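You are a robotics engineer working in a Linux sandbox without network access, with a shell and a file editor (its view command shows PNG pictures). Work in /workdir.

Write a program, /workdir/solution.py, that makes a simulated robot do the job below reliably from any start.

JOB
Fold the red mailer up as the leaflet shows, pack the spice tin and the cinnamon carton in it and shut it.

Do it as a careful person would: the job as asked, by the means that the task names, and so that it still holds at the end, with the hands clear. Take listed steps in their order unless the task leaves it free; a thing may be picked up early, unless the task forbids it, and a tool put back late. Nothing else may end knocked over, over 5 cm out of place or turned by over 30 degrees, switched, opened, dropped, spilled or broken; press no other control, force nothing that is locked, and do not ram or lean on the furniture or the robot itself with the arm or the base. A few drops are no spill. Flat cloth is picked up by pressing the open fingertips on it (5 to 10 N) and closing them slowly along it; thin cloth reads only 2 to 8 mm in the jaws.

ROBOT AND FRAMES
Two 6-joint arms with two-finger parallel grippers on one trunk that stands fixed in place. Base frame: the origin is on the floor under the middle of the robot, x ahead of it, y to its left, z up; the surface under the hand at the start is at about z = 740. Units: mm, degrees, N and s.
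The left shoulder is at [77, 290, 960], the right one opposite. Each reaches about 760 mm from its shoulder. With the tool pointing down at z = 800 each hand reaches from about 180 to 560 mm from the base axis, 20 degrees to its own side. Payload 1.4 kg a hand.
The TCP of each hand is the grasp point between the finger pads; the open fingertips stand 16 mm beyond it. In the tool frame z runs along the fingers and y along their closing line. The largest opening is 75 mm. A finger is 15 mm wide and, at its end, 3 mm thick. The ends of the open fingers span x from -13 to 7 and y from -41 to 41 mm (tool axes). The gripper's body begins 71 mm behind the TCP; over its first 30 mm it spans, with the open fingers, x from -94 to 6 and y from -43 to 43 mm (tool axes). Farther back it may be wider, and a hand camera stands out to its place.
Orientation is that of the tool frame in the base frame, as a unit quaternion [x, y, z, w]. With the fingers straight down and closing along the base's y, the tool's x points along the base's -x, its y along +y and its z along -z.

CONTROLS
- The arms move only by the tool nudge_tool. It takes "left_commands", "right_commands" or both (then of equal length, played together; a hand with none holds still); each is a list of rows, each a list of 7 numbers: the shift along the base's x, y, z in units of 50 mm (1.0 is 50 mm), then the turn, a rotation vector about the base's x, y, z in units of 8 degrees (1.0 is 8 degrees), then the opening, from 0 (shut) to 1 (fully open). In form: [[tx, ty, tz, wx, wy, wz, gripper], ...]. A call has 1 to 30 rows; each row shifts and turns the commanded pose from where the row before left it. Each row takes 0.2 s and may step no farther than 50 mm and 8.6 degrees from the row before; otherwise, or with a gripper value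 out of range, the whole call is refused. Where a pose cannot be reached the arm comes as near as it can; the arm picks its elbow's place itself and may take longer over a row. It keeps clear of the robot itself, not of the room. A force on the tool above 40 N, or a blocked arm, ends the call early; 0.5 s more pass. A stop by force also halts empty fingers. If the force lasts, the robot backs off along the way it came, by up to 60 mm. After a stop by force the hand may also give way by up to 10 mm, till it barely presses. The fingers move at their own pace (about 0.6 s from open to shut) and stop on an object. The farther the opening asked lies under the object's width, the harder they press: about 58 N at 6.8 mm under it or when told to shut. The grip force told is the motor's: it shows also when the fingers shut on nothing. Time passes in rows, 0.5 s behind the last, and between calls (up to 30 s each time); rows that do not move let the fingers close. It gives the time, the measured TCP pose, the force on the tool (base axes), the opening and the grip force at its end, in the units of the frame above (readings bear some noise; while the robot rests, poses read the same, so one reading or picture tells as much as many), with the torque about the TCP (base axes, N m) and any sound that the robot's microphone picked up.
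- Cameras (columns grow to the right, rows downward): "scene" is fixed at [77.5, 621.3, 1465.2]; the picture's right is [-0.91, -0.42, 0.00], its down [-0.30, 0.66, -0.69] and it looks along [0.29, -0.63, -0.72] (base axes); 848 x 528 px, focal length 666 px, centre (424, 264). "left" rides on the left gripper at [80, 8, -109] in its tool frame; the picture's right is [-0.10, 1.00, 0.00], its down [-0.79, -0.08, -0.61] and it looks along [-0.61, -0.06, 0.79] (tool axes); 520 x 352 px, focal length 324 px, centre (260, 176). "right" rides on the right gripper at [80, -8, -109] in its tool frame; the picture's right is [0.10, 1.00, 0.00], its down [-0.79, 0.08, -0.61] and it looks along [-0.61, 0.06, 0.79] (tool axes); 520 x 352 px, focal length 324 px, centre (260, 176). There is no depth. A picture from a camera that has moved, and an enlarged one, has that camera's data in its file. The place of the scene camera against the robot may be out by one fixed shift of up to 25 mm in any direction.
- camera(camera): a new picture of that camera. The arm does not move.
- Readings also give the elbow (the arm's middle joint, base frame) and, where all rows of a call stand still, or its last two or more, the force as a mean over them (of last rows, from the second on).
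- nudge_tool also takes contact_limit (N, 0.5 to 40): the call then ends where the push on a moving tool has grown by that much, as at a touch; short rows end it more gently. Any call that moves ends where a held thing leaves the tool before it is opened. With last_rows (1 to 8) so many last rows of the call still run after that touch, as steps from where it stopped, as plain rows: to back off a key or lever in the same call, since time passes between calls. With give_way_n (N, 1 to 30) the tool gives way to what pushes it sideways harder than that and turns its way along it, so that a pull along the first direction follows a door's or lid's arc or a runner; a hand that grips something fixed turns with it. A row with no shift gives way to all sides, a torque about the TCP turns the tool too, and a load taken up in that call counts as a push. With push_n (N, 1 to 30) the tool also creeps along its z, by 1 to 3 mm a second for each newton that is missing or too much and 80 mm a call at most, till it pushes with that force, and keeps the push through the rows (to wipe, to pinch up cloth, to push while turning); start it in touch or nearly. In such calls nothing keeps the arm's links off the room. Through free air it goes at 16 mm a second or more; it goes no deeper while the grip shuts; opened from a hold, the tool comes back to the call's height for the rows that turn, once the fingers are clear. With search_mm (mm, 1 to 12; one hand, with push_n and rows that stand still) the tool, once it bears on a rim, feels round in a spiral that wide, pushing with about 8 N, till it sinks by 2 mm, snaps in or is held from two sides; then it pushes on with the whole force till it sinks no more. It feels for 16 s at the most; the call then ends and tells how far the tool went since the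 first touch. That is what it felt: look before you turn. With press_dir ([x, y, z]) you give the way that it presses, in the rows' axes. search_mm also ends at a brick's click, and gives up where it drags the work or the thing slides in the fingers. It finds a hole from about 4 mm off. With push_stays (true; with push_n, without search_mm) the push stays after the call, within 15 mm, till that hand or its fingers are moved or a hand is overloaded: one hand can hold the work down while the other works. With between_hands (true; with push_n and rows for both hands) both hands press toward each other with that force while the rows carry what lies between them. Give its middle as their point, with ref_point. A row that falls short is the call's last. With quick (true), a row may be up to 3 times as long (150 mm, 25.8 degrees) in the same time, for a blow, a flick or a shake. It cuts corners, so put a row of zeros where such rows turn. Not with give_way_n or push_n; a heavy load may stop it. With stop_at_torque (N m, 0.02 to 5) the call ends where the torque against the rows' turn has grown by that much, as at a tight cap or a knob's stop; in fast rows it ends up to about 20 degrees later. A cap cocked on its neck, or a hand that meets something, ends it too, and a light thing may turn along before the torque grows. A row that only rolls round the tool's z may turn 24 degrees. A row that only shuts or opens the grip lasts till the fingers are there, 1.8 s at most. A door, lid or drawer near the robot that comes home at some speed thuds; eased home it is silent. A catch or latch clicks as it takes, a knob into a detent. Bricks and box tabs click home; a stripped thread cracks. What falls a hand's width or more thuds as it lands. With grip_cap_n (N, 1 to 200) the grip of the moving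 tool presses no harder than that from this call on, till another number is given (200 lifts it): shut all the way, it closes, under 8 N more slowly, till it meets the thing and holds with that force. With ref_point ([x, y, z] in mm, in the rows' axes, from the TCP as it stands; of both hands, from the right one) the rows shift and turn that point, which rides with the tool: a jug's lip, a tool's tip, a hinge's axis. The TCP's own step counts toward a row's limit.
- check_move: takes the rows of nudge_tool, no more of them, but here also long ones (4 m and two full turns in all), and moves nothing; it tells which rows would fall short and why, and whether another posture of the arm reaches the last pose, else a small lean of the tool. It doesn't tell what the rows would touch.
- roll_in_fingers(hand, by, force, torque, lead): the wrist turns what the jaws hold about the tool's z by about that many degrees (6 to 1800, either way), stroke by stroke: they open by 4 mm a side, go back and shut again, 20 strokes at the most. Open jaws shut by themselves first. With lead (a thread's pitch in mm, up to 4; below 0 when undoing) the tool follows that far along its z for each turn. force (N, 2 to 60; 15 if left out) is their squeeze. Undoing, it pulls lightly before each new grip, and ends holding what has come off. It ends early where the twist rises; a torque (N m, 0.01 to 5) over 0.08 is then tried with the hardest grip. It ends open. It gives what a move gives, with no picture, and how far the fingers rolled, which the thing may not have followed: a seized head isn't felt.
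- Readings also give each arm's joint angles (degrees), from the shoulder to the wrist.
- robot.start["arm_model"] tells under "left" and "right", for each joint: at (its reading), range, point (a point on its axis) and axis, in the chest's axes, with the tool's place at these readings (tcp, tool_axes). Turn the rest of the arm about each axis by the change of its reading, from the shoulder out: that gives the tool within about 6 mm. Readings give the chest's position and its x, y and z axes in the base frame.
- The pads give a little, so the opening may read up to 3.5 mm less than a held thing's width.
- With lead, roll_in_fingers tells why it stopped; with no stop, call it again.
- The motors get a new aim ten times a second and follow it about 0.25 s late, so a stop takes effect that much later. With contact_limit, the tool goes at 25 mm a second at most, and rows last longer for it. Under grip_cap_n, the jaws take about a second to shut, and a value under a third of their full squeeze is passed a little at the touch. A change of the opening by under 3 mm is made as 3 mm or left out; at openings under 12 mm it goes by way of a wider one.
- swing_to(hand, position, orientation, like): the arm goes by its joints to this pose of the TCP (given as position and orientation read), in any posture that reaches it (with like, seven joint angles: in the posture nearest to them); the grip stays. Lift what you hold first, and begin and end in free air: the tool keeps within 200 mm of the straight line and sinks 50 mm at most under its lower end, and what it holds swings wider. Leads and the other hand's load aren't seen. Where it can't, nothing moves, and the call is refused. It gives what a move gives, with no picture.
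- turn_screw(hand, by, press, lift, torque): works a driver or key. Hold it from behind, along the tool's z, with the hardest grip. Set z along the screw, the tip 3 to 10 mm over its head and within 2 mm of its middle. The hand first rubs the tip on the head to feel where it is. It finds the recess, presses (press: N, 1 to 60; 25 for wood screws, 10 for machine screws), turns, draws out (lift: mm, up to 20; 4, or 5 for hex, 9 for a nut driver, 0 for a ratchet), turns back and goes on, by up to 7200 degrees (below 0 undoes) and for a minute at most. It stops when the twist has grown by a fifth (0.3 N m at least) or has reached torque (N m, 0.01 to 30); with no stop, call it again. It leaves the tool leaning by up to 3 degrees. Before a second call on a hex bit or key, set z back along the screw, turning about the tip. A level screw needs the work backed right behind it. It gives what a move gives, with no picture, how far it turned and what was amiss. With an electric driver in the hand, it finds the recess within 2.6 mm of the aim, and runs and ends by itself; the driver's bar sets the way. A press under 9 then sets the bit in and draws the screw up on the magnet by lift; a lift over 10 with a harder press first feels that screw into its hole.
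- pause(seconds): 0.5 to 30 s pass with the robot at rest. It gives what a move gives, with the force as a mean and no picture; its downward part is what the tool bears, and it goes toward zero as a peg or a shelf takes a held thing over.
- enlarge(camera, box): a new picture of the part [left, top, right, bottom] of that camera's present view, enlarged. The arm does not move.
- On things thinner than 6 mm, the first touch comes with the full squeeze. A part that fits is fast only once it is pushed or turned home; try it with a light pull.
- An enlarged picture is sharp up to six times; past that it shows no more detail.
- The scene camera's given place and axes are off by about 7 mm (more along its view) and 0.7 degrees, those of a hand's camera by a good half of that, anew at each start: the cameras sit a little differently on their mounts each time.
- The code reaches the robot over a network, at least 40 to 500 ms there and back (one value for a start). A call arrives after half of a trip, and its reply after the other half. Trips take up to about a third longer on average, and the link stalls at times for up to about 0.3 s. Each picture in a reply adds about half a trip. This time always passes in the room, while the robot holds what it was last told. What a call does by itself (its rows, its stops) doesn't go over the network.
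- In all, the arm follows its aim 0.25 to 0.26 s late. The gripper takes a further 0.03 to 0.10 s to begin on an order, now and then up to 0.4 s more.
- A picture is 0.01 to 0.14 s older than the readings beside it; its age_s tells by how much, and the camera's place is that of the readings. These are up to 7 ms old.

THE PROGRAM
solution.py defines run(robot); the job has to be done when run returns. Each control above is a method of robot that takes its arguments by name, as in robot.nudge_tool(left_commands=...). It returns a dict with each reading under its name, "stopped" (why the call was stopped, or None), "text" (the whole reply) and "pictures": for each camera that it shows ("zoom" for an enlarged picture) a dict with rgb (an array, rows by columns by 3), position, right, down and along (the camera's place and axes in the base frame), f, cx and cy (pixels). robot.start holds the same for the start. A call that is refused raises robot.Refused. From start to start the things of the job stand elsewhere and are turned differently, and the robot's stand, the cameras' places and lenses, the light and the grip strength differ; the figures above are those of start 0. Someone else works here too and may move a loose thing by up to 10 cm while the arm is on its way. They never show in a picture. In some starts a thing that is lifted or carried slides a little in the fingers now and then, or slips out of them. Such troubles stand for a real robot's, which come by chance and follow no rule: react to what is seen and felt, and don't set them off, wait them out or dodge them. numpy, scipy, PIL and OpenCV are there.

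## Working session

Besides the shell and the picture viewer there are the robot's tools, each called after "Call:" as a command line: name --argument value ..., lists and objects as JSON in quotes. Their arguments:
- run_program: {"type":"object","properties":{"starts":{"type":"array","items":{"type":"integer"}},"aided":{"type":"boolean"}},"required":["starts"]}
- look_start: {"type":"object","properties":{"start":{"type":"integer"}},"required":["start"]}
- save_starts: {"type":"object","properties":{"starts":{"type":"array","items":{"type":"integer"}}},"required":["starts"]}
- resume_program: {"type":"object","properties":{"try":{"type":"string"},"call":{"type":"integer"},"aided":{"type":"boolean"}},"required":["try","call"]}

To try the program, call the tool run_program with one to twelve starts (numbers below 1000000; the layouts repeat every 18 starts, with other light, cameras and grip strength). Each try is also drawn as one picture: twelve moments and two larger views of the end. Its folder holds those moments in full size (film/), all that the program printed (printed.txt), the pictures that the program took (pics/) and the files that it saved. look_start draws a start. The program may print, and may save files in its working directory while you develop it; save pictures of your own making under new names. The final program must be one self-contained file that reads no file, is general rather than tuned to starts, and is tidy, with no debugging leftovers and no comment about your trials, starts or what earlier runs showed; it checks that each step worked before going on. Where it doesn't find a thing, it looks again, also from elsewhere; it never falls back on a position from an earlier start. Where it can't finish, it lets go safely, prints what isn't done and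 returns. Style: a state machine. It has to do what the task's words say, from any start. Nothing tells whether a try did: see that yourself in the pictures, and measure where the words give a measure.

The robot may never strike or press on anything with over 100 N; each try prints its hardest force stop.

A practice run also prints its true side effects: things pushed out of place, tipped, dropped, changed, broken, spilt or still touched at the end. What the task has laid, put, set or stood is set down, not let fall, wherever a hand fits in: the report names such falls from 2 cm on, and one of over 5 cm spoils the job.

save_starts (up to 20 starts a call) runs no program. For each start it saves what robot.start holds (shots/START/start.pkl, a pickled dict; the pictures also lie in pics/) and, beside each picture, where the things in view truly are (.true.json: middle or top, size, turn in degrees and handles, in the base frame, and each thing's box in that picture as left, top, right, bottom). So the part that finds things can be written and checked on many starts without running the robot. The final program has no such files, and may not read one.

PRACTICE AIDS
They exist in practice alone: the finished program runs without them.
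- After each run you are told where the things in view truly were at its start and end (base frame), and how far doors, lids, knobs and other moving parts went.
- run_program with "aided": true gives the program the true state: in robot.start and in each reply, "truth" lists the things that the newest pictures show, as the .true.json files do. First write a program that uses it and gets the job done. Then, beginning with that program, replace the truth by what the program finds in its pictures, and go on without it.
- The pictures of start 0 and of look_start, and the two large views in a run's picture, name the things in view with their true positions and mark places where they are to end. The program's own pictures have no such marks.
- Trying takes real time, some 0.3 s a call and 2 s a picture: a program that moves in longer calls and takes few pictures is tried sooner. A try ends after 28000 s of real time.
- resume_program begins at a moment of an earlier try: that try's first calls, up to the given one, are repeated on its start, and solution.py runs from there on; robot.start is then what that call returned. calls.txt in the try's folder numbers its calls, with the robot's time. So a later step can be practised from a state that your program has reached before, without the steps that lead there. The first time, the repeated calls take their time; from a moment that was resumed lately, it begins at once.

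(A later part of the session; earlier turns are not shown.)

View /workdir/pics/m.png

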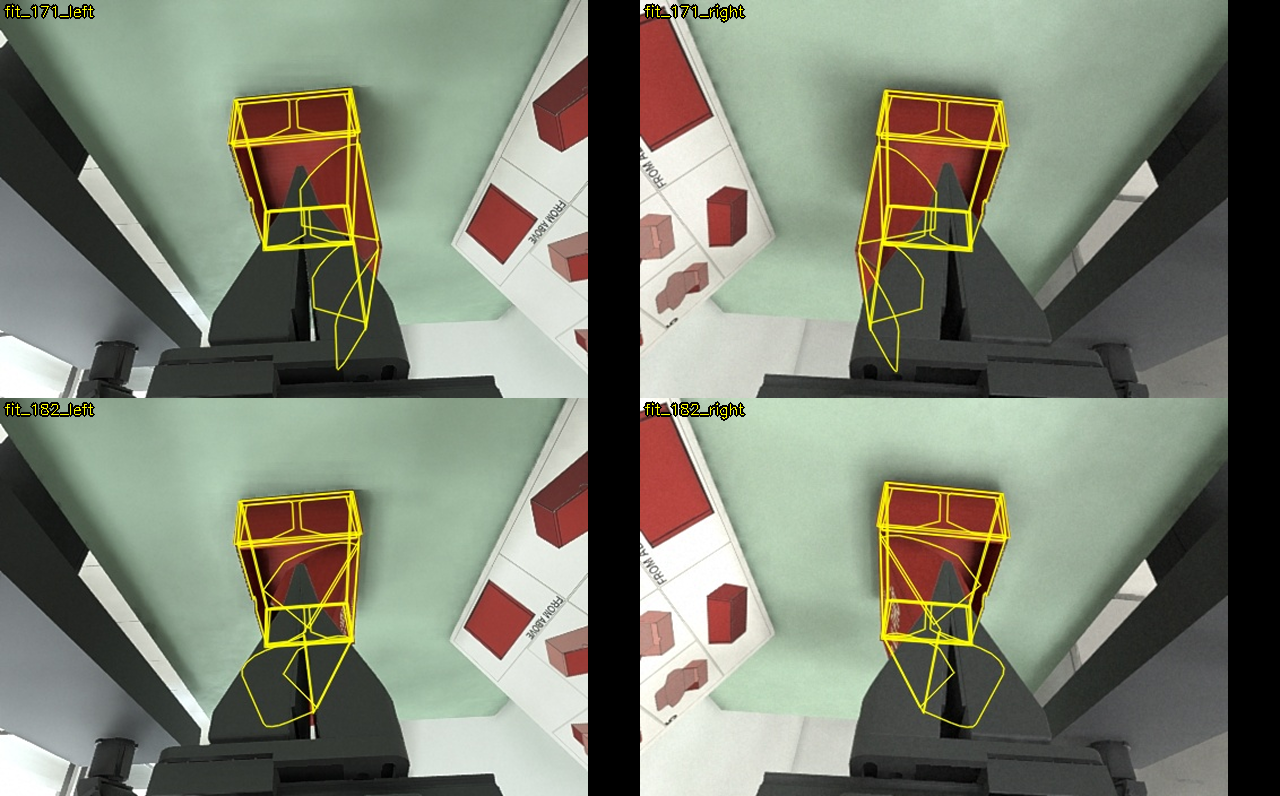

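```bash
cd /workdir; ls -la . src dev; wc -l src/*.py dev/*.py; cat src/a_geometry.py
```

```text
.:
total 124
drwxr-xr-x  8 agent agent  4096 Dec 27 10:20 .
drwxr-xr-x 22 root  root   4096 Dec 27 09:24 ..
drwxr-xr-x  2 agent agent  4096 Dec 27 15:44 dev
drwxr-xr-x  2 agent agent  4096 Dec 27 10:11 pics
drwxr-xr-x 71 agent agent  4096 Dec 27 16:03 runs
drwxr-xr-x 20 agent agent  4096 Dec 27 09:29 shots
-rw-r--r--  1 agent agent 92051 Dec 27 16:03 solution.py
drwxr-xr-x  2 agent agent  4096 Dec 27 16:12 src
drwxr-xr-x  3 agent agent  4096 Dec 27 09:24 start0

dev:
total 1624
drwxr-xr-x 2 agent agent    4096 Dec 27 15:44 .
drwxr-xr-x 8 agent agent    4096 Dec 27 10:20 ..
-rw-r--r-- 1 agent agent     951 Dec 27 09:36 a1.py
-rw-r--r-- 1 agent agent    1324 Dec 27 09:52 a2.py
-rw-r--r-- 1 agent agent    1074 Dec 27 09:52 a3.py
-rw-r--r-- 1 agent agent     605 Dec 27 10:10 a4.py
-rw-r--r-- 1 agent agent     885 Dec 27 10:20 a5.py
-rw-r--r-- 1 agent agent    1977 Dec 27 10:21 a6.py
-rw-r--r-- 1 agent agent    1894 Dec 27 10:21 a7.py
-rw-r--r-- 1 agent agent    2673 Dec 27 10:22 a8.py
-rw-r--r-- 1 agent agent     666 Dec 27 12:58 a9.py
-rw-r--r-- 1 agent agent     841 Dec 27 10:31 build.py
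-rw-r--r-- 1 agent agent    1634 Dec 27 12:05 cl.py
-rw-r--r-- 1 agent agent     932 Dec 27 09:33 e1.py
-rw-r--r-- 1 agent agent     930 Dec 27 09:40 e2.py
-rw-r--r-- 1 agent agent    1478 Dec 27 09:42 e3.py
-rw-r--r-- 1 agent agent    1089 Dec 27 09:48 e4.py
-rw-r--r-- 1 agent agent     928 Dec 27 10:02 e5.py
-rw-r--r-- 1 agent agent    1448 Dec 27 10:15 e6.py
-rw-r--r-- 1 agent agent    2757 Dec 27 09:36 geo0.py
-rw-r--r-- 1 agent agent    1295 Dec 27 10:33 hand.py
-rw-r--r-- 1 agent agent    5622 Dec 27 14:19 harness.py
-rw-r--r-- 1 agent agent     474 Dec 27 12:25 ld.py
-rw-r--r-- 1 agent agent    7080 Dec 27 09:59 lib0.py
-rw-r--r-- 1 agent agent     815 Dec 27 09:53 mk.py
-rwxr-xr-x 1 agent agent     796 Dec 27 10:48 mk2.sh
-rw-r--r-- 1 agent agent    5539 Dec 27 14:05 mock.py
-rw-r--r-- 1 agent agent     988 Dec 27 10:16 model.py
-rw-r--r-- 1 agent agent    1448 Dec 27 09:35 mont.py
-rw-r--r-- 1 agent agent 1478341 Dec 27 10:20 pnp.pkl
-rw-r--r-- 1 agent agent    3256 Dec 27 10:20 pnp.py
-rw-r--r-- 1 agent agent     658 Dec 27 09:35 rect.py
-rw-r--r-- 1 agent agent    1282 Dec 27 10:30 t1.py
-rwxr-xr-x 1 agent agent     290 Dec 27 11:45 tr.sh
-rw-r--r-- 1 agent agent     577 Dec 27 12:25 w.py
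-rw-r--r-- 1 agent agent    1461 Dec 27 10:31 x1.py
-rw-r--r-- 1 agent agent     792 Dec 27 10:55 x2.py
-rw-r--r-- 1 agent agent    1915 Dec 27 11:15 x3.py
-rw-r--r-- 1 agent agent     498 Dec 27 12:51 x4.py
-rw-r--r-- 1 agent agent      90 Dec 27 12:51 x5.py
-rw-r--r-- 1 agent agent    1118 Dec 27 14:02 x6.py
-rw-r--r-- 1 agent agent      12 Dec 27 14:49 x7.py
-rw-r--r-- 1 agent agent     793 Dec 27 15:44 x8.py

src:
total 96
drwxr-xr-x 2 agent agent  4096 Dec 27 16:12 .
drwxr-xr-x 8 agent agent  4096 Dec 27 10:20 ..
-rw-r--r-- 1 agent agent  6586 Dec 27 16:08 a_geometry.py
-rw-r--r-- 1 agent agent 15270 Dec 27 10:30 b_vision.py
-rw-r--r-- 1 agent agent  2836 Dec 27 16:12 b_wares.py
-rw-r--r-- 1 agent agent  7850 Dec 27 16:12 c_motion.py
-rw-r--r-- 1 agent agent 18249 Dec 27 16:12 d_hands.py
-rw-r--r-- 1 agent agent 30995 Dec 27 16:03 e_job.py
   177 src/a_geometry.py
   294 src/b_vision.py
    57 src/b_wares.py
   171 src/c_motion.py
   375 src/d_hands.py
   573 src/e_job.py
    16 dev/a1.py
    24 dev/a2.py
    21 dev/a3.py
    11 dev/a4.py
    18 dev/a5.py
    30 dev/a6.py
    31 dev/a7.py
    45 dev/a8.py
     9 dev/a9.py
    14 dev/build.py
    28 dev/cl.py
    20 dev/e1.py
    19 dev/e2.py
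    28 dev/e3.py
    23 dev/e4.py
    19 dev/e5.py
    30 dev/e6.py
    40 dev/geo0.py
    19 dev/hand.py
    91 dev/harness.py
     9 dev/ld.py
   133 dev/lib0.py
    14 dev/mk.py
    73 dev/mock.py
    19 dev/model.py
    23 dev/mont.py
    57 dev/pnp.py
    16 dev/rect.py
    18 dev/t1.py
     8 dev/w.py
    21 dev/x1.py
    14 dev/x2.py
    26 dev/x3.py
    10 dev/x4.py
     5 dev/x5.py
    20 dev/x6.py
     1 dev/x7.py
    22 dev/x8.py
  2672 total
import copy
import re

import cv2
import numpy as np
from scipy.optimize import least_squares
from scipy.spatial.transform import Rotation

# ---------------------------------------------------------------- geometry (mm, degrees)

X, Y, Z = np.eye(3)
TABLE = 740.0
HANDS = ("left", "right")
SIGN = {"left": 1, "right": -1}
OTHER = {"left": "right", "right": "left"}


def vec(*values):
    return np.array(values, float)


def unit(v):
    return np.asarray(v, float) / np.linalg.norm(v)


def sin(degrees):
    return np.sin(np.radians(degrees))


def cos(degrees):
    return np.cos(np.radians(degrees))


def rot(axis, degrees):
    return cv2.Rodrigues(np.asarray(axis, float) * np.radians(degrees))[0]


def turn_between(a, b):
    """Rotation vector, in degrees, that turns pose a into pose b."""
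    return Rotation.from_matrix(b[:3, :3] @ a[:3, :3].T).as_rotvec(degrees=True)


def pose(position=(0, 0, 0), rotation=np.eye(3)):
    T = np.eye(4)
    T[:3, :3], T[:3, 3] = rotation, position
    return T


def inv(T):
    return pose(-T[:3, 3] @ T[:3, :3], T[:3, :3].T)


def apply(T, points):
    return np.asarray(points, float) @ T[:3, :3].T + T[:3, 3]


def about(point, axis, degrees):
    R = rot(axis, degrees)
    return pose(point - R @ point, R)


def twist(six):
    return pose(six[:3], rot(six[3:], 1.0))


def frame(z, x):
    z = unit(z)
    x = unit(x - z * np.dot(x, z))
    return np.column_stack([x, np.cross(z, x), z])


def blend(a, b, share):
    return pose(a[:3, 3] + share * (b[:3, 3] - a[:3, 3]), rot(turn_between(a, b), share) @ a[:3, :3])


DOWN = frame(-Z, -X)

# ---------------------------------------------------------------- the arms

JOINT_LOW = vec(-148, -88, 2, -88, 2, -118)
JOINT_HIGH = vec(173, 118, 175, 88, 178, 118)
UPPER_ARM, FOREARM, WRIST_LINK = 264.0, 252.24, 73.9


def arm_posture(hand, T):
    """For a tool pose: the room left to the nearest limit, and a point on and the axis of each joint."""
    mirror = vec(1, SIGN[hand], 1)
    x, z = T[:3, 0] * mirror, T[:3, 2] * mirror
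    base = vec(60, 300, 960)
    wrist = T[:3, 3] * mirror - 166.5 * z - 44 * x
    out = unit((wrist - base) * vec(1, 1, 0))
    across = vec(-out[1], out[0], 0)
    link = unit(z - (z @ across) * across)
    normal = np.cross(link, across)
    shoulder, fore_end = base + 20 * out, wrist - WRIST_LINK * link
    r, h = (fore_end - shoulder) @ out, (fore_end - shoulder)[2]
    bend = np.arccos(np.clip((r * r + h * h - UPPER_ARM ** 2 - FOREARM ** 2) / (2 * UPPER_ARM * FOREARM), -1, 1))
    lift = np.arctan2(r, h) - np.arctan2(FOREARM * np.sin(bend), UPPER_ARM + FOREARM * np.cos(bend))
    elbow = shoulder + UPPER_ARM * (np.sin(lift) * out + np.cos(lift) * Z)
    pitch = np.arctan2(link @ out, link[2]) % (2 * np.pi)
    bend += np.radians(13.76)
    angles = np.degrees([-np.arctan2(out[1], out[0]), lift, bend, pitch - lift - bend,
                         np.arccos(-z @ across), np.arctan2(np.cross(normal, x) @ z, -normal @ x)])
    spare = min((angles - JOINT_LOW).min(), (JOINT_HIGH - angles).min(), (505 - np.hypot(r, h)) / 2)
    points = np.array([base, shoulder, elbow, fore_end, wrist, wrist]) * mirror
    axes = np.array([-Z, across, across, across, normal, -z]) * mirror * SIGN[hand]
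    return spare, points, axes, angles


HULL = np.array([(x, side * y, z) for side in (1, -1)
                 for x, y, z in ((110, 20, -103), (110, 20, -131), (-94, 43, -54), (-94, 43, -101),
                                 (6, 43, -71), (-74, 25, -195), (-14, 25, -195))])
TRUNK_FRONT, TRUNK_TOP = 158.0, 884.0


def room(hand, T):
    """How far a tool pose keeps from the arm's limits (degrees) and from the trunk's plate (2 mm to a degree)."""
    hull = apply(T, HULL)
    return min(arm_posture(hand, T)[0], np.maximum(hull[:, 0] - TRUNK_FRONT, hull[:, 2] - TRUNK_TOP).min() / 2)


# ---------------------------------------------------------------- the mailer
# Its frame lies on the table under the middle of the floor: u toward the lid, v to the left.

CARD = 2.8
HALF_DEPTH, HALF_WIDTH, HEIGHT, LID = 59.0, 98.3, 65.0, 114.5


def mirrored(half):
    return half + [(u, -v) for u, v in half[::-1] if v]


def blank_panels():
    """name: (parent, a point of its crease, its direction away from the crease, its outline), all when flat."""
    panels = {
        "floor": (None, (0, 0), (0, 0), mirrored([(59, 98.3), (-59, 98.3)])),
        "front": ("floor", (-59, 0), (-1, 0), mirrored([(-59, 95.5), (-124, 95.5), (-124, 10), (-117, 7), (-114, 0)])),
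        "back": ("floor", (59, 0), (1, 0), mirrored([(124, 95.5), (59, 95.5)])),
        "lid": ("back", (124, 0), (1, 0), mirrored([(238.5, 87.8), (124, 87.8)])),
        "tuck": ("lid", (238.5, 0), (1, 0),
                 mirrored([(296.5, 59), (294.7, 68.2), (289.5, 76), (281.7, 81.2), (272.5, 83), (238.5, 83)])),
    }
    ear = [(121.3, 95), (119.3, 125.5), (106, 150.2), (65.3, 150.2), (62, 146.7), (62, 95)]
    wing = [(231.3, 87), (211.8, 143.3), (174.5, 143.3), (160, 134.5), (148.7, 124.8), (138.5, 114.5),
            (131, 105), (127.5, 96), (127.5, 87)]
    for side, s in SIGN.items():
        for name, parent, v, outline in (
                ("front ear", "front", 95, [(-u, v) for u, v in ear]),
                ("back ear", "back", 95, ear),
                ("wing", "lid", 87, wing),
                ("outer", "floor", 98.3, [(60.2, 98.3), (60.2, 163.4), (-60.2, 163.4), (-60.2, 98.3)]),
                ("top", side + " outer", 163.4, [(56, 163.4), (56, 170.2), (-56, 170.2), (-56, 163.4)]),
                ("inner", side + " top", 170.2, [(56, 170.2), (52.7, 233.3), (-52.7, 233.3), (-56, 170.2)])):
            panels[f"{side} {name}"] = (parent, (0, s * v), (0, s), [(a, s * b) for a, b in outline])
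    return {name: (parent, vec(*crease, CARD / 2), vec(*away, 0), np.array(outline, float))
            for name, (parent, crease, away, outline) in panels.items()}


PANELS = blank_panels()
CREASES = [name for name in PANELS if name != "floor"]
CREASE_AXIS = {name: np.cross(PANELS[name][2], Z) for name in CREASES}


def panel_poses(angles):
    """Where each panel's flat coordinates lie in the mailer's frame when it is folded by these angles."""
    poses = {"floor": np.eye(4)}
    for name in CREASES:
        parent, crease = PANELS[name][:2]
        poses[name] = poses[parent] @ about(crease, CREASE_AXIS[name], angles.get(name, 0.0))
    return poses


def slab(outline, low, high):
    return np.array([[(u, v, z) for u, v in outline] for z in (low, high)], float)


SLABS = {name: slab(panel[3], 0, CARD) for name, panel in PANELS.items()}
```

```bash
cd /workdir; cat src/b_vision.py
```

```text
# ---------------------------------------------------------------- pictures

class View:
    """A picture with the pose of its camera, sorted into red card, bright background and dark robot."""

    def __init__(self, camera, picture):
        self.camera = camera
        self.rgb = np.asarray(picture["rgb"], np.float32)
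        self.f, self.centre = picture["f"], vec(picture["cx"], picture["cy"])
        self.told = pose(picture["position"], frame(picture["along"], np.asarray(picture["right"], float)))
        self.pose = self.told
        self.smooth = cv2.GaussianBlur(self.rgb, (0, 0), 0.8)
        red = redness(self.smooth)
        bright = self.smooth[..., 1] > 0.45 * np.percentile(self.smooth[..., 1], 92)
        self.card = (red > 0.25).astype(np.float32) - ((red < 0.18) & bright)

    def pixel(self, points):
        local = (points - self.pose[:3, 3]) @ self.pose[:3, :3]
        return self.centre + self.f * local[..., :2] / np.maximum(local[..., 2:], 20)

    def on_level(self, pixels, z):
        rays = np.column_stack([(pixels - self.centre) / self.f, np.ones(len(pixels))]) @ self.pose[:3, :3].T
        return self.pose[:3, 3] + rays * (z - self.pose[2, 3]) / np.minimum(rays[:, 2:], -1e-3)

    def pixel_rates(self, points, normals):
        """How fast each point's pixel moves along its normal under a twist of the point (shift, turn)."""
        local = (points - self.pose[:3, 3]) @ self.pose[:3, :3]
        depth = local[:, 2:]
        rate = self.f / depth * np.column_stack([normals, -(normals * local[:, :2] / depth).sum(1)])
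        rate = rate @ self.pose[:3, :3].T
        return np.hstack([rate, np.cross(points, rate)])

    def silhouette(self, slabs, scale=1):
        mask = np.zeros((self.rgb.shape[0] * scale, self.rgb.shape[1] * scale), np.uint8)
        for solid in slabs:
            corners = np.clip(self.pixel(solid) * scale - 0.5, -9000, 9000)
            cv2.fillConvexPoly(mask, cv2.convexHull(np.round(corners.reshape(-1, 2) * 16).astype(np.int32)), 1, shift=4)
        return mask

    def covers(self, slabs, points):
        """Which points the slabs would hide or back, also beyond the picture's border."""
        wide = copy.copy(self)
        wide.f = self.f / 3
        return sample(wide.silhouette(slabs), wide.pixel(points[None]))[0] > 0


def redness(rgb):
    return (rgb[..., 0] - rgb[..., 1]) / (rgb[..., 0] + rgb[..., 1] + 10)


def sample(image, pixels):
    pixels = (pixels - 0.5).astype(np.float32)
    return cv2.remap(image, pixels[..., 0], pixels[..., 1], cv2.INTER_LINEAR)


def folded_slabs(box, angles):
    return [apply(box @ T, SLABS[name]) for name, T in panel_poses(angles).items()]


def rim_samples(spacing=5.0):
    """Points along the panels' rims, in pairs on both faces, with the rim's direction and the panel's number."""
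    rows = []
    for number, (_, _, _, outline) in enumerate(PANELS.values()):
        for a, b in zip(outline, np.roll(outline, -1, 0)):
            count = int(np.linalg.norm(b - a) / spacing)
            rows += [(*(a + (b - a) * (i + 0.5) / count), z, *unit(b - a), 0, number)
                     for i in range(count) for z in (0, CARD)]
    rows = np.array(rows)
    return rows[:, :3], rows[:, 3:6], rows[:, 6].astype(int)


def carried_by(name):
    return {name} | carried_by(PANELS[name][0]) if name else set()


RIM, RIM_DIRECTION, RIM_PANEL = rim_samples()
RIM_SENSE = np.sign([cv2.contourArea(np.float32(panel[3]), True) for panel in PANELS.values()])
RIM_TURNS_WITH = np.array([[crease in carried_by(name) for crease in CREASES] for name in PANELS])[RIM_PANEL]


def outline_points(view, box, angles):
    """The rim points that lie on the mailer's silhouette: their numbers, places, pixels and outward normals."""
    poses = (box @ np.array([*map(panel_poses(angles).get, PANELS)]))[RIM_PANEL]
    points = np.einsum("nij,nj->ni", poses[:, :3, :3], RIM) + poses[:, :3, 3]
    pixels = view.pixel(points)
    along = view.pixel(points + np.einsum("nij,nj->ni", poses[:, :3, :3], RIM_DIRECTION)) - pixels
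    normals = along[:, ::-1] * (1, -1) / (np.linalg.norm(along, axis=1)[:, None] + 1e-9)
    probes = pixels[:, None] + normals[:, None] * vec(-4, -2.5, -0.9, 0.9, 2.5, 4)[:, None]
    covered = sample(view.silhouette(folded_slabs(box, angles), 2), 2 * probes) > 0
    outward = covered[:, 1:3].all(1) & ~covered[:, 3:].any(1)
    inward = covered[:, 3:5].all(1) & ~covered[:, :3].any(1)
    normals[inward] *= -1
    outermost = ((pixels - pixels[np.arange(len(pixels)) ^ 1]) * normals).sum(1) >= 0
    in_picture = ((pixels > 5) & (pixels < vec(*view.rgb.shape[1::-1]) - 5)).all(1)
    numbers = np.flatnonzero((outward | inward) & outermost & in_picture)
    return numbers, points[numbers], pixels[numbers], normals[numbers]


def card_edges(view, pixels, normals, reach):
    """How far along each normal, within its reach, red card gives way to the background; NaN where it doesn't."""
    steps = np.arange(-np.ceil(reach.max()) - 3, np.ceil(reach.max()) + 3.1, 0.5)
    colours = sample(view.rgb, pixels[:, None] + steps[:, None] * normals[:, None])
    green, red = colours[..., 1], redness(colours)
    valid = (red[:, :-12] > 0.22) & (red[:, 12:] < 0.1) & (green[:, 12:] > 1.5 * green[:, :-12] + 15)
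    offset = steps[6:-6] / reach[:, None]
    strength = (green[:, 7:-5] - green[:, 5:-7]) * np.exp(-offset ** 2) * (valid & (abs(offset) <= 1))
    rows, window = np.arange(len(pixels))[:, None], strength.argmax(1)[:, None] + np.arange(2, 11)
    weight = np.maximum(green[rows, window + 1] - green[rows, window - 1], 0) ** 2 + 1e-6
    return np.where(strength.max(1) > 2, (weight * steps[window]).sum(1) / weight.sum(1), np.nan)


def fingertip_pixel(view, expected):
    """The apex of the dark fingertip near the expected pixel, or None."""
    corner = np.round(expected - (24, 22)).astype(int)
    patch = cv2.resize(view.rgb[corner[1]:corner[1] + 44, corner[0]:corner[0] + 48, 0], None, fx=4, fy=4)
    dark, light = np.percentile(patch[-24:], 3), np.percentile(patch[:100], 25)
    count, labels = cv2.connectedComponents((patch < (dark + light) / 2).astype(np.uint8))
    if light < 1.6 * dark + 10 or count < 2:
        return None
    ys, xs = np.nonzero(labels == np.bincount(labels[-1], minlength=count)[1:].argmax() + 1)
    top = ys < ys.min() + 12
    if ys.min() == 0 or not 170 < top.sum() < 380:
        return None
    return corner + (vec(xs[top].mean(), ys[top].mean()) + 0.5) / 4


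# ---------------------------------------------------------------- what the robot believes

def turn_twists(points, axes):
    axes = np.radians(axes)
    return np.hstack([np.cross(points, axes), axes])


def frame_twists(T):
    axes = T[:3, :3].T
    return np.vstack([np.hstack([axes, 0 * axes]), turn_twists(T[:3, 3], axes)])


class Belief:
    """One Kalman filter for the joints' offsets, the cameras' mounts, the mailer's pose and its crease angles."""

    JOINTS = {"left": slice(0, 6), "right": slice(6, 12)}
    MOUNT = {"left": slice(12, 18), "right": slice(18, 24), "scene": slice(24, 30)}
    JITTER, BOX, ANGLES = slice(30, 36), slice(36, 42), slice(42, 58)
    APEX = vec(3.4, 39.0, 15.2)

    def __init__(self, told_mounts):
        self.told_mount = told_mounts
        self.state = np.zeros(58)
        self.cov = np.diag(np.r_[[0.5, 0.8, 1, 1.3, 1.4, 2.2] * 2, [3, 3, 3, 0.3, 0.3, 0.3] * 2,
                                 [13, 13, 13, 0.6, 0.6, 0.6], [0.1] * 28] ** 2)

    def reset(self, where, values, spread):
        where = np.atleast_1d(np.arange(len(self.state))[where])
        self.state[where] = values
        self.cov[where], self.cov[:, where] = 0, 0
        self.cov[where, where] = np.square(spread)

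    @property
    def place(self):
        """The mailer's x, y and heading."""
        return self.state[self.BOX][[0, 1, 5]]

    @property
    def box(self):
        x, y, z, roll, pitch, heading = self.state[self.BOX]
        return pose((x, y, TABLE + z), rot(Z, heading) @ rot((roll, pitch, 0), 1.0))

    @property
    def angles(self):
        return dict(zip(CREASES, self.state[self.ANGLES]))

    def expect_place(self, place, shift, turn, tilt=0.1):
        self.reset(self.BOX, (*place[:2], 0, 0, 0, place[2]), (shift, shift, 0.1 + tilt, tilt, tilt, turn))

    def expect_angle(self, name, angle, spread):
        self.reset(self.ANGLES.start + CREASES.index(name), angle, spread)

    def true_tool(self, hand, read):
        """Where the tool truly is when the motors read this pose."""
        _, points, axes, _ = arm_posture(hand, read)
        weight = (axes * np.cross(apply(read, (-40, 0, -110)) - points, -Z)).sum(1)
        sag = vec(0, 0.0009, 0.0018, 0.009, 0, 0) * weight + vec(0, 0, 0, 0, 0.35, 0.3) * np.tanh(weight / 11)
        for point, axis, offset in reversed(list(zip(points, axes, self.state[self.JOINTS[hand]] + sag))):
            read = about(point, axis, offset) @ read
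        return read

    def reading_for(self, hand, wanted):
        read = wanted
        for _ in range(2):
            read = wanted @ inv(self.true_tool(hand, read)) @ read
        return read

    def aim_view(self, view):
        """Sets the view's camera pose, and gives the twist of the picture's content for each part of the state."""
        twists = np.zeros((len(self.state), 6))
        view.pose = view.told
        if view.camera in HANDS:
            read = view.told @ inv(self.told_mount[view.camera])
            view.pose = self.true_tool(view.camera, read) @ self.told_mount[view.camera]
            twists[self.JOINTS[view.camera]] = -turn_twists(*arm_posture(view.camera, read)[1:3])
        view.pose = view.pose @ twist(self.state[self.MOUNT[view.camera]]) @ twist(self.state[self.JITTER])
        twists[self.MOUNT[view.camera]] = twists[self.JITTER] = -frame_twists(view.pose)
        return twists

    def sight_fingertips(self, view):
        """The open fingertips show how a hand's camera sits on its mount."""
        mount = self.MOUNT[view.camera]
        for side in (1, -1):
            tip = np.tile(self.APEX * (1, side, 1), (2, 1))
            view.pose = self.told_mount[view.camera] @ twist(self.state[mount])
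            expected = view.pixel(tip[0])
            seen = fingertip_pixel(view, expected)
            if seen is None:
                continue
            rates = np.zeros((2, len(self.state)))
            rates[:, mount] = -view.pixel_rates(tip, np.eye(2)) @ frame_twists(view.pose).T
            spread = rates @ self.cov @ rates.T + 0.6 ** 2 * np.eye(2)
            if (seen - expected) @ np.linalg.solve(spread, seen - expected) < 16:
                gain = self.cov @ rates.T @ np.linalg.inv(spread)
                self.state = self.state + gain @ (seen - expected)
                self.cov = self.cov - gain @ rates @ self.cov

    def fit(self, view, guess=None):
        """Fits the mailer's silhouette to the picture. Gives the share of its edges found, and their number."""
        jitter = 0.1 if view.camera == "scene" else 1.0
        self.reset(self.JITTER, 0, jitter * vec(0.9, 0.9, 0.9, 0.2, 0.2, 0.2))
        prior, prior_weight, cov = self.state.copy(), np.linalg.inv(self.cov), self.cov
        if guess is not None:
            self.state[self.BOX][[0, 1, 5]] = guess
        for limit in (30, 24, 18, 11, 7, 4, 3, 3):
            twists, box, poses = self.aim_view(view), self.box, panel_poses(self.angles)
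            twists[self.BOX] = frame_twists(box)
            twists[self.BOX][:3, :3] = np.eye(3)
            creases = [(box @ poses[name], name) for name in CREASES]
            twists[self.ANGLES] = turn_twists([apply(T, PANELS[name][1]) for T, name in creases],
                                              [T[:3, :3] @ CREASE_AXIS[name] for T, name in creases])
            numbers, points, pixels, normals = outline_points(view, box, self.angles)
            if len(numbers) < 12:
                self.state = prior
                return 0.0, 0
            rates = view.pixel_rates(points, normals) @ twists.T
            rates[:, self.ANGLES] *= RIM_TURNS_WITH[numbers]
            reach = np.clip(3 * np.sqrt(((rates @ self.cov) * rates).sum(1)), 3, limit)
            miss = card_edges(view, pixels, normals, reach)
            found = ~np.isnan(miss)
            rates, miss, scale = rates[found], miss[found], reach[found] / 4
            step = np.zeros(len(prior))
            for _ in range(4):
                weight = 0.4 / (scale ** 2 + (miss - rates @ step) ** 2)
                cov = np.linalg.inv(prior_weight + rates.T @ (rates * weight[:, None]))
                step = cov @ (rates.T @ (weight * miss) - prior_weight @ (self.state - prior))
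            self.state = self.state + step
        self.cov = cov
        self.aim_view(view)
        in_sight = (sample(view.card, pixels[:, None] + normals[:, None] * vec(-4, 4)[:, None]) != 0).all(1)
        close = int((abs(miss) < 1.5).sum())
        return close / max(in_sight.sum(), close, 1), close

    def agreement(self, views, angles):
        """Red pixels less background pixels that the mailer would cover if it were folded by these angles."""
        return sum(float((view.card * view.silhouette(folded_slabs(self.box, angles))).sum()) for view in views)

    def scan_angle(self, views, name, candidates):
        """Takes the crease's angle that explains the pictures best."""
        scores = np.array([self.agreement(views, {**self.angles, name: angle}) for angle in candidates])
        near_best = np.asarray(candidates)[scores > scores.max() - 40]
        self.expect_angle(name, near_best[abs(near_best - self.angles[name]).argmin()], 3 + np.ptp(near_best) / 3)

    def search_place(self, views, middle, shift, turn):
        """The place, within this shift and turn of the middle, where the mailer as folded explains the pictures best."""
        poses = np.array([*map(panel_poses(self.angles).get, PANELS)])[RIM_PANEL[::10]]
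        outward = np.cross(RIM_DIRECTION[::10], Z) * RIM_SENSE[RIM_PANEL[::10], None]
        inner, outer = (np.einsum("nij,nj->ni", poses[:, :3, :3], RIM[::10] + margin * outward) + poses[:, :3, 3]
                        for margin in (-7, 9))
        maps = [cv2.GaussianBlur(view.card, (0, 0), 1.5) for view in views]
        for view in views:
            self.aim_view(view)
        for step, step_turn in ((14, 6), (4, 2)):
            offsets = np.arange(-shift, shift + 1, step)
            spots = np.array([(middle[0] + a, middle[1] + b, TABLE) for a in offsets for b in offsets])
            best = (-np.inf, middle)
            for heading in middle[2] + np.arange(-turn, turn + 1, step_turn):
                box, score = pose((*middle[:2], TABLE), rot(Z, heading)), 0
                for view, image in zip(views, maps):
                    free = ~view.covers(folded_slabs(box, self.angles), apply(box, outer))
                    for points, sign in ((inner, 1), (outer[free], -1)):
                        seen = sign * sample(image, view.pixel(spots[:, None] + points @ box[:3, :3].T))
                        score = score + np.minimum(seen, 0.3 * seen).sum(1)
                best = max(best, (score.max(), (*spots[score.argmax(), :2], heading)))
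            middle, shift, turn = best[1], 16, 6
        return vec(*middle)
```

```bash
cd /workdir; cat src/b_wares.py src/c_motion.py
```

```text
# ---------------------------------------------------------------- the tin and the carton

def greenness(rgb):
    return (rgb[..., 1] - rgb[..., 0]) / (rgb[..., 1] + rgb[..., 0] + 14)


def yellowness(rgb):
    return (rgb[..., :2].min(-1) - rgb[..., 2]) / (rgb[..., 1] + rgb[..., 2] + 14)


class Ware:
    """A flat pack with a coloured rim. Its place is x, y and the heading of its long side."""

    THICK = 20.0
    SPOKES = np.array([(cos(a), sin(a)) for a in range(0, 360, 10)]).T

    def __init__(self, name, length, width, chamfer, tint, contrast):
        self.name, self.length, self.width, self.tint, self.contrast = name, length, width, tint, contrast
        half = [(length / 2, width / 2 - chamfer), (length / 2 - chamfer, width / 2)]
        self.outline = np.array(mirrored(half + [(-u, v) for u, v in half[::-1]]))

    def solid(self, place, floor=0.0):
        return apply(pose((*place[:2], TABLE + floor), rot(Z, place[2])), slab(self.outline, 0, self.THICK))

    def patches(self, view):
        """The pixels of each patch in the picture that has this pack's colour and about its size."""
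        tint = self.tint(view.smooth)
        tint = (tint - np.percentile(tint[view.card < 0], 85)) / self.contrast
        count, labels = cv2.connectedComponents(cv2.morphologyEx(np.uint8(tint > 1), cv2.MORPH_CLOSE, np.ones((5, 5))))
        for label in np.flatnonzero(np.bincount(labels[tint > 1.8], minlength=count) > 25):
            pixels = np.argwhere(labels == label)[:, ::-1] + 0.5
            sides = cv2.minAreaRect(np.float32(view.on_level(pixels, TABLE + self.THICK)[:, :2]))[1]
            if 0.45 < max(sides) / self.length < 1.7 and min(sides) > 12:
                yield pixels

    def match(self, view, pixels, floor):
        """The place where the pack's outline fits this patch best, and the mean misfit in mm."""
        middle, sides, heading = cv2.minAreaRect(np.float32(view.on_level(pixels, TABLE + floor + 0.7 * self.THICK)[:, :2]))
        reach = (pixels @ self.SPOKES).max(0)
        scale = np.linalg.norm(vec(*middle, TABLE) - view.pose[:3, 3]) / view.f

        def misfit(place):
            return scale * ((view.pixel(self.solid(place, floor).reshape(-1, 3)) @ self.SPOKES).max(0) - reach)

        best = min((least_squares(misfit, (*middle, heading + turn), loss="soft_l1") for turn in (0, 90)), key=lambda fit: fit.cost)
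        return best.x, abs(best.fun).mean()

    def sight(self, view, floor=0.0):
        """The best match in the picture; with a great misfit the pack is partly hidden."""
        return min((self.match(view, pixels, floor) for pixels in self.patches(view)), key=lambda match: match[1], default=(None, np.inf))


CARTON = Ware("cinnamon carton", 110, 44, 1, greenness, 0.06)
TIN = Ware("spice tin", 85, 52, 3, yellowness, 0.12)
WARES = (CARTON, TIN)


# ---------------------------------------------------------------- moving the arms

class Snag(Exception):
    """A step did not go as planned."""


def require(condition, otherwise):
    if not condition:
        raise Snag(otherwise)


STIFFNESS = vec(80, 80, 80, 20, 15, 10)
FRICTION = vec(0.12, 0.5, 0.4, 0.2, 0.28, 0.2)
OPEN, SHUT = 75.0, 0.0
TIP = vec(2, 0, 16)


def row_size(a, b):
    return vec(np.linalg.norm(b[:3, 3] - a[:3, 3]), np.linalg.norm(turn_between(a, b)))


class Path:
    """Rows for one hand: the true pose wanted, the opening, and the force that the fingertips are to exert."""

    def __init__(self, hand, last, rows=()):
        self.hand, self.last, self.rows = hand, last, list(rows)

    def to(self, *poses, step=42, turn=7.5, grip=None, push=(0, 0, 0)):
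        for goal in poses:
            start, opening, force = self.last
            count = int(np.ceil(max(*row_size(start, goal) / (step, turn), np.linalg.norm(force - push) / 4, 1)))
            self.rows += [(blend(start, goal, share), opening if grip is None else grip, force + share * (push - force))
                          for share in np.arange(1, count + 1) / count]
            self.last = self.rows[-1]
        return self

    def stay(self, seconds, grip=None):
        self.last = (self.last[0], self.last[1] if grip is None else grip, self.last[2])
        self.rows += [self.last] * int(round(seconds / 0.2))
        return self


class Rig:
    """The two arms and their cameras, driven in true poses."""

    def __init__(self, robot):
        self.robot, self.reading = robot, dict(robot.start)
        self.belief = Belief({hand: inv(self.read(hand)) @ self.view(hand).told for hand in HANDS})
        self.aim, self.row, self.sense, self.clicks = {}, {}, {}, 0
        for hand in HANDS:
            self.restart(hand, self.width(hand))

    def restart(self, hand, opening):
        self.aim[hand], self.sense[hand] = self.read(hand), np.zeros(6)
        self.row[hand] = (self.tool(hand), opening, np.zeros(3))

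    def call(self, control, **arguments):
        reply = getattr(self.robot, control)(**arguments)
        self.clicks += str(reply.get("heard")).count("click")
        self.reading.update(reply)
        return reply

    def read(self, hand):
        return pose(self.reading[hand + "_position"], Rotation.from_quat(self.reading[hand + "_orientation"]).as_matrix())

    def tool(self, hand):
        return self.belief.true_tool(hand, self.read(hand))

    def width(self, hand):
        return self.reading[hand + "_gripper_width"]

    def lag(self, hand):
        """From where the fingertips are to where they should be."""
        return apply(self.row[hand][0], TIP) - apply(self.tool(hand), TIP)

    def view(self, camera):
        return View(camera, self.reading["pictures"][camera])

    def look(self, camera):
        self.call("camera", camera=camera)
        view = self.view(camera)
        self.belief.aim_view(view)
        return view

    def path(self, hand):
        return Path(hand, self.row[hand])

    def aims(self, hand, rows):
        """The motors' aims for these rows: offset so that the soft joints overcome their friction and exert the force."""
        aims, sense = [], self.sense[hand]
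        before = arm_posture(hand, self.belief.reading_for(hand, self.row[hand][0]))[3]
        for goal, _, force in rows:
            aim = self.belief.reading_for(hand, goal)
            _, points, axes, angles = arm_posture(hand, aim)
            sense, before = np.clip(sense + (angles - before) / 0.35, -1, 1), angles
            torques = (axes * np.cross(apply(aim, TIP) - points, force)).sum(1) / 1000
            for point, axis, offset in reversed(list(zip(points, axes, np.degrees(torques / STIFFNESS) + FRICTION * sense))):
                aim = about(point, axis, offset) @ aim
            if arm_posture(hand, aim)[0] < -7:
                raise Snag(f"the {hand} hand cannot reach {np.round(goal[:3, 3])}")
            aims.append((aim, sense))
        return aims

    def steps(self, rows):
        """The rows cut into steps that nudge_tool takes: for each the number of its row and the aims at its end."""
        plans = {hand: self.aims(hand, rows[hand]) for hand in rows}
        steps, before = [], dict(self.aim)
        for number in range(len(next(iter(rows.values())))):
            aims = {hand: plans[hand][number][0] for hand in rows}
            parts = 1 + int(max(np.max(row_size(before[hand], aims[hand]) / (49.5, 8.5)) for hand in rows))
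            steps += [(number, {hand: blend(before[hand], aims[hand], part / parts) for hand in rows})
                      for part in range(1, parts + 1)]
            before = aims
        return steps, plans

    def send(self, steps, rows, options):
        """One call of nudge_tool. Gives its reply, and how many of the steps it began."""
        before, commands = dict(self.aim), {hand: [] for hand in rows}
        for number, aims in steps:
            for hand, aim in aims.items():
                commands[hand].append([*(aim - before[hand])[:3, 3] / 50, *turn_between(before[hand], aim) / 8,
                                       rows[hand][number][1] / OPEN])
            before = aims
        reply = self.call("nudge_tool", **{hand + "_commands": np.array(commands[hand]).tolist() for hand in rows}, **options)
        short = {hand: str(reply[key]) for key in reply for hand in rows if key.startswith(hand + " hand out of reach")}
        row = re.search(r"row (\d+)", reply["stopped"] or "".join(short.values()))
        count = min(int(row[1]), len(steps)) if row else len(steps)
        before = steps[count - 2][1] if count > 1 else dict(self.aim)
        number, aims = steps[count - 1]
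        self.aim.update(aims)
        self.row.update({hand: rows[hand][number] for hand in rows})
        for hand, text in short.items():
            missing = vec(*re.search(r"short by ([\d.]+) mm and ([\d.]+) deg", text).groups())
            shares = 1 - np.minimum(missing / (row_size(before[hand], aims[hand]) + 1e-6), 1)
            self.aim[hand] = pose(blend(before[hand], aims[hand], shares[0])[:3, 3], blend(before[hand], aims[hand], shares[1])[:3, :3])
            if (missing > (14, 9)).any():
                raise Snag(f"the {hand} hand falls short: {text}")
        return reply, count

    def run(self, *paths, carrying=False, **options):
        """Plays the paths together. Card that springs out of the jaws is no reason to stop; a lost load is."""
        length = max(len(path.rows) for path in paths)
        rows = {path.hand: path.rows + [path.last] * (length - len(path.rows)) for path in paths}
        while length:
            steps, plans = self.steps(rows)
            reply, count = self.send(steps[:30], rows, options)
            done = steps[count - 1][0] + 1
            self.sense.update({hand: plans[hand][done - 1][1] for hand in rows})
            if count < len(steps) and count == 30:
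                done = steps[count][0]
            if reply["stopped"]:
                done -= 1
                rows = {hand: rows.get(hand, [self.row[hand]] * length) for hand in HANDS}
                for hand in HANDS:
                    self.restart(hand, self.row[hand][1])
                if carrying or "held thing" not in reply["stopped"]:
                    raise Snag(f"a move ended early: {reply['stopped']}")
            rows, length = {hand: rest[done:] for hand, rest in rows.items()}, length - done

    def try_run(self, path, **options):
        """Plays a path that may well end early; the other hand then takes up its hold again."""
        hold = self.path(OTHER[path.hand]).stay(0.2)
        try:
            self.run(path, **options)
        except Snag:
            self.run(hold)

    def wait(self, seconds):
        self.call("pause", seconds=seconds)
```

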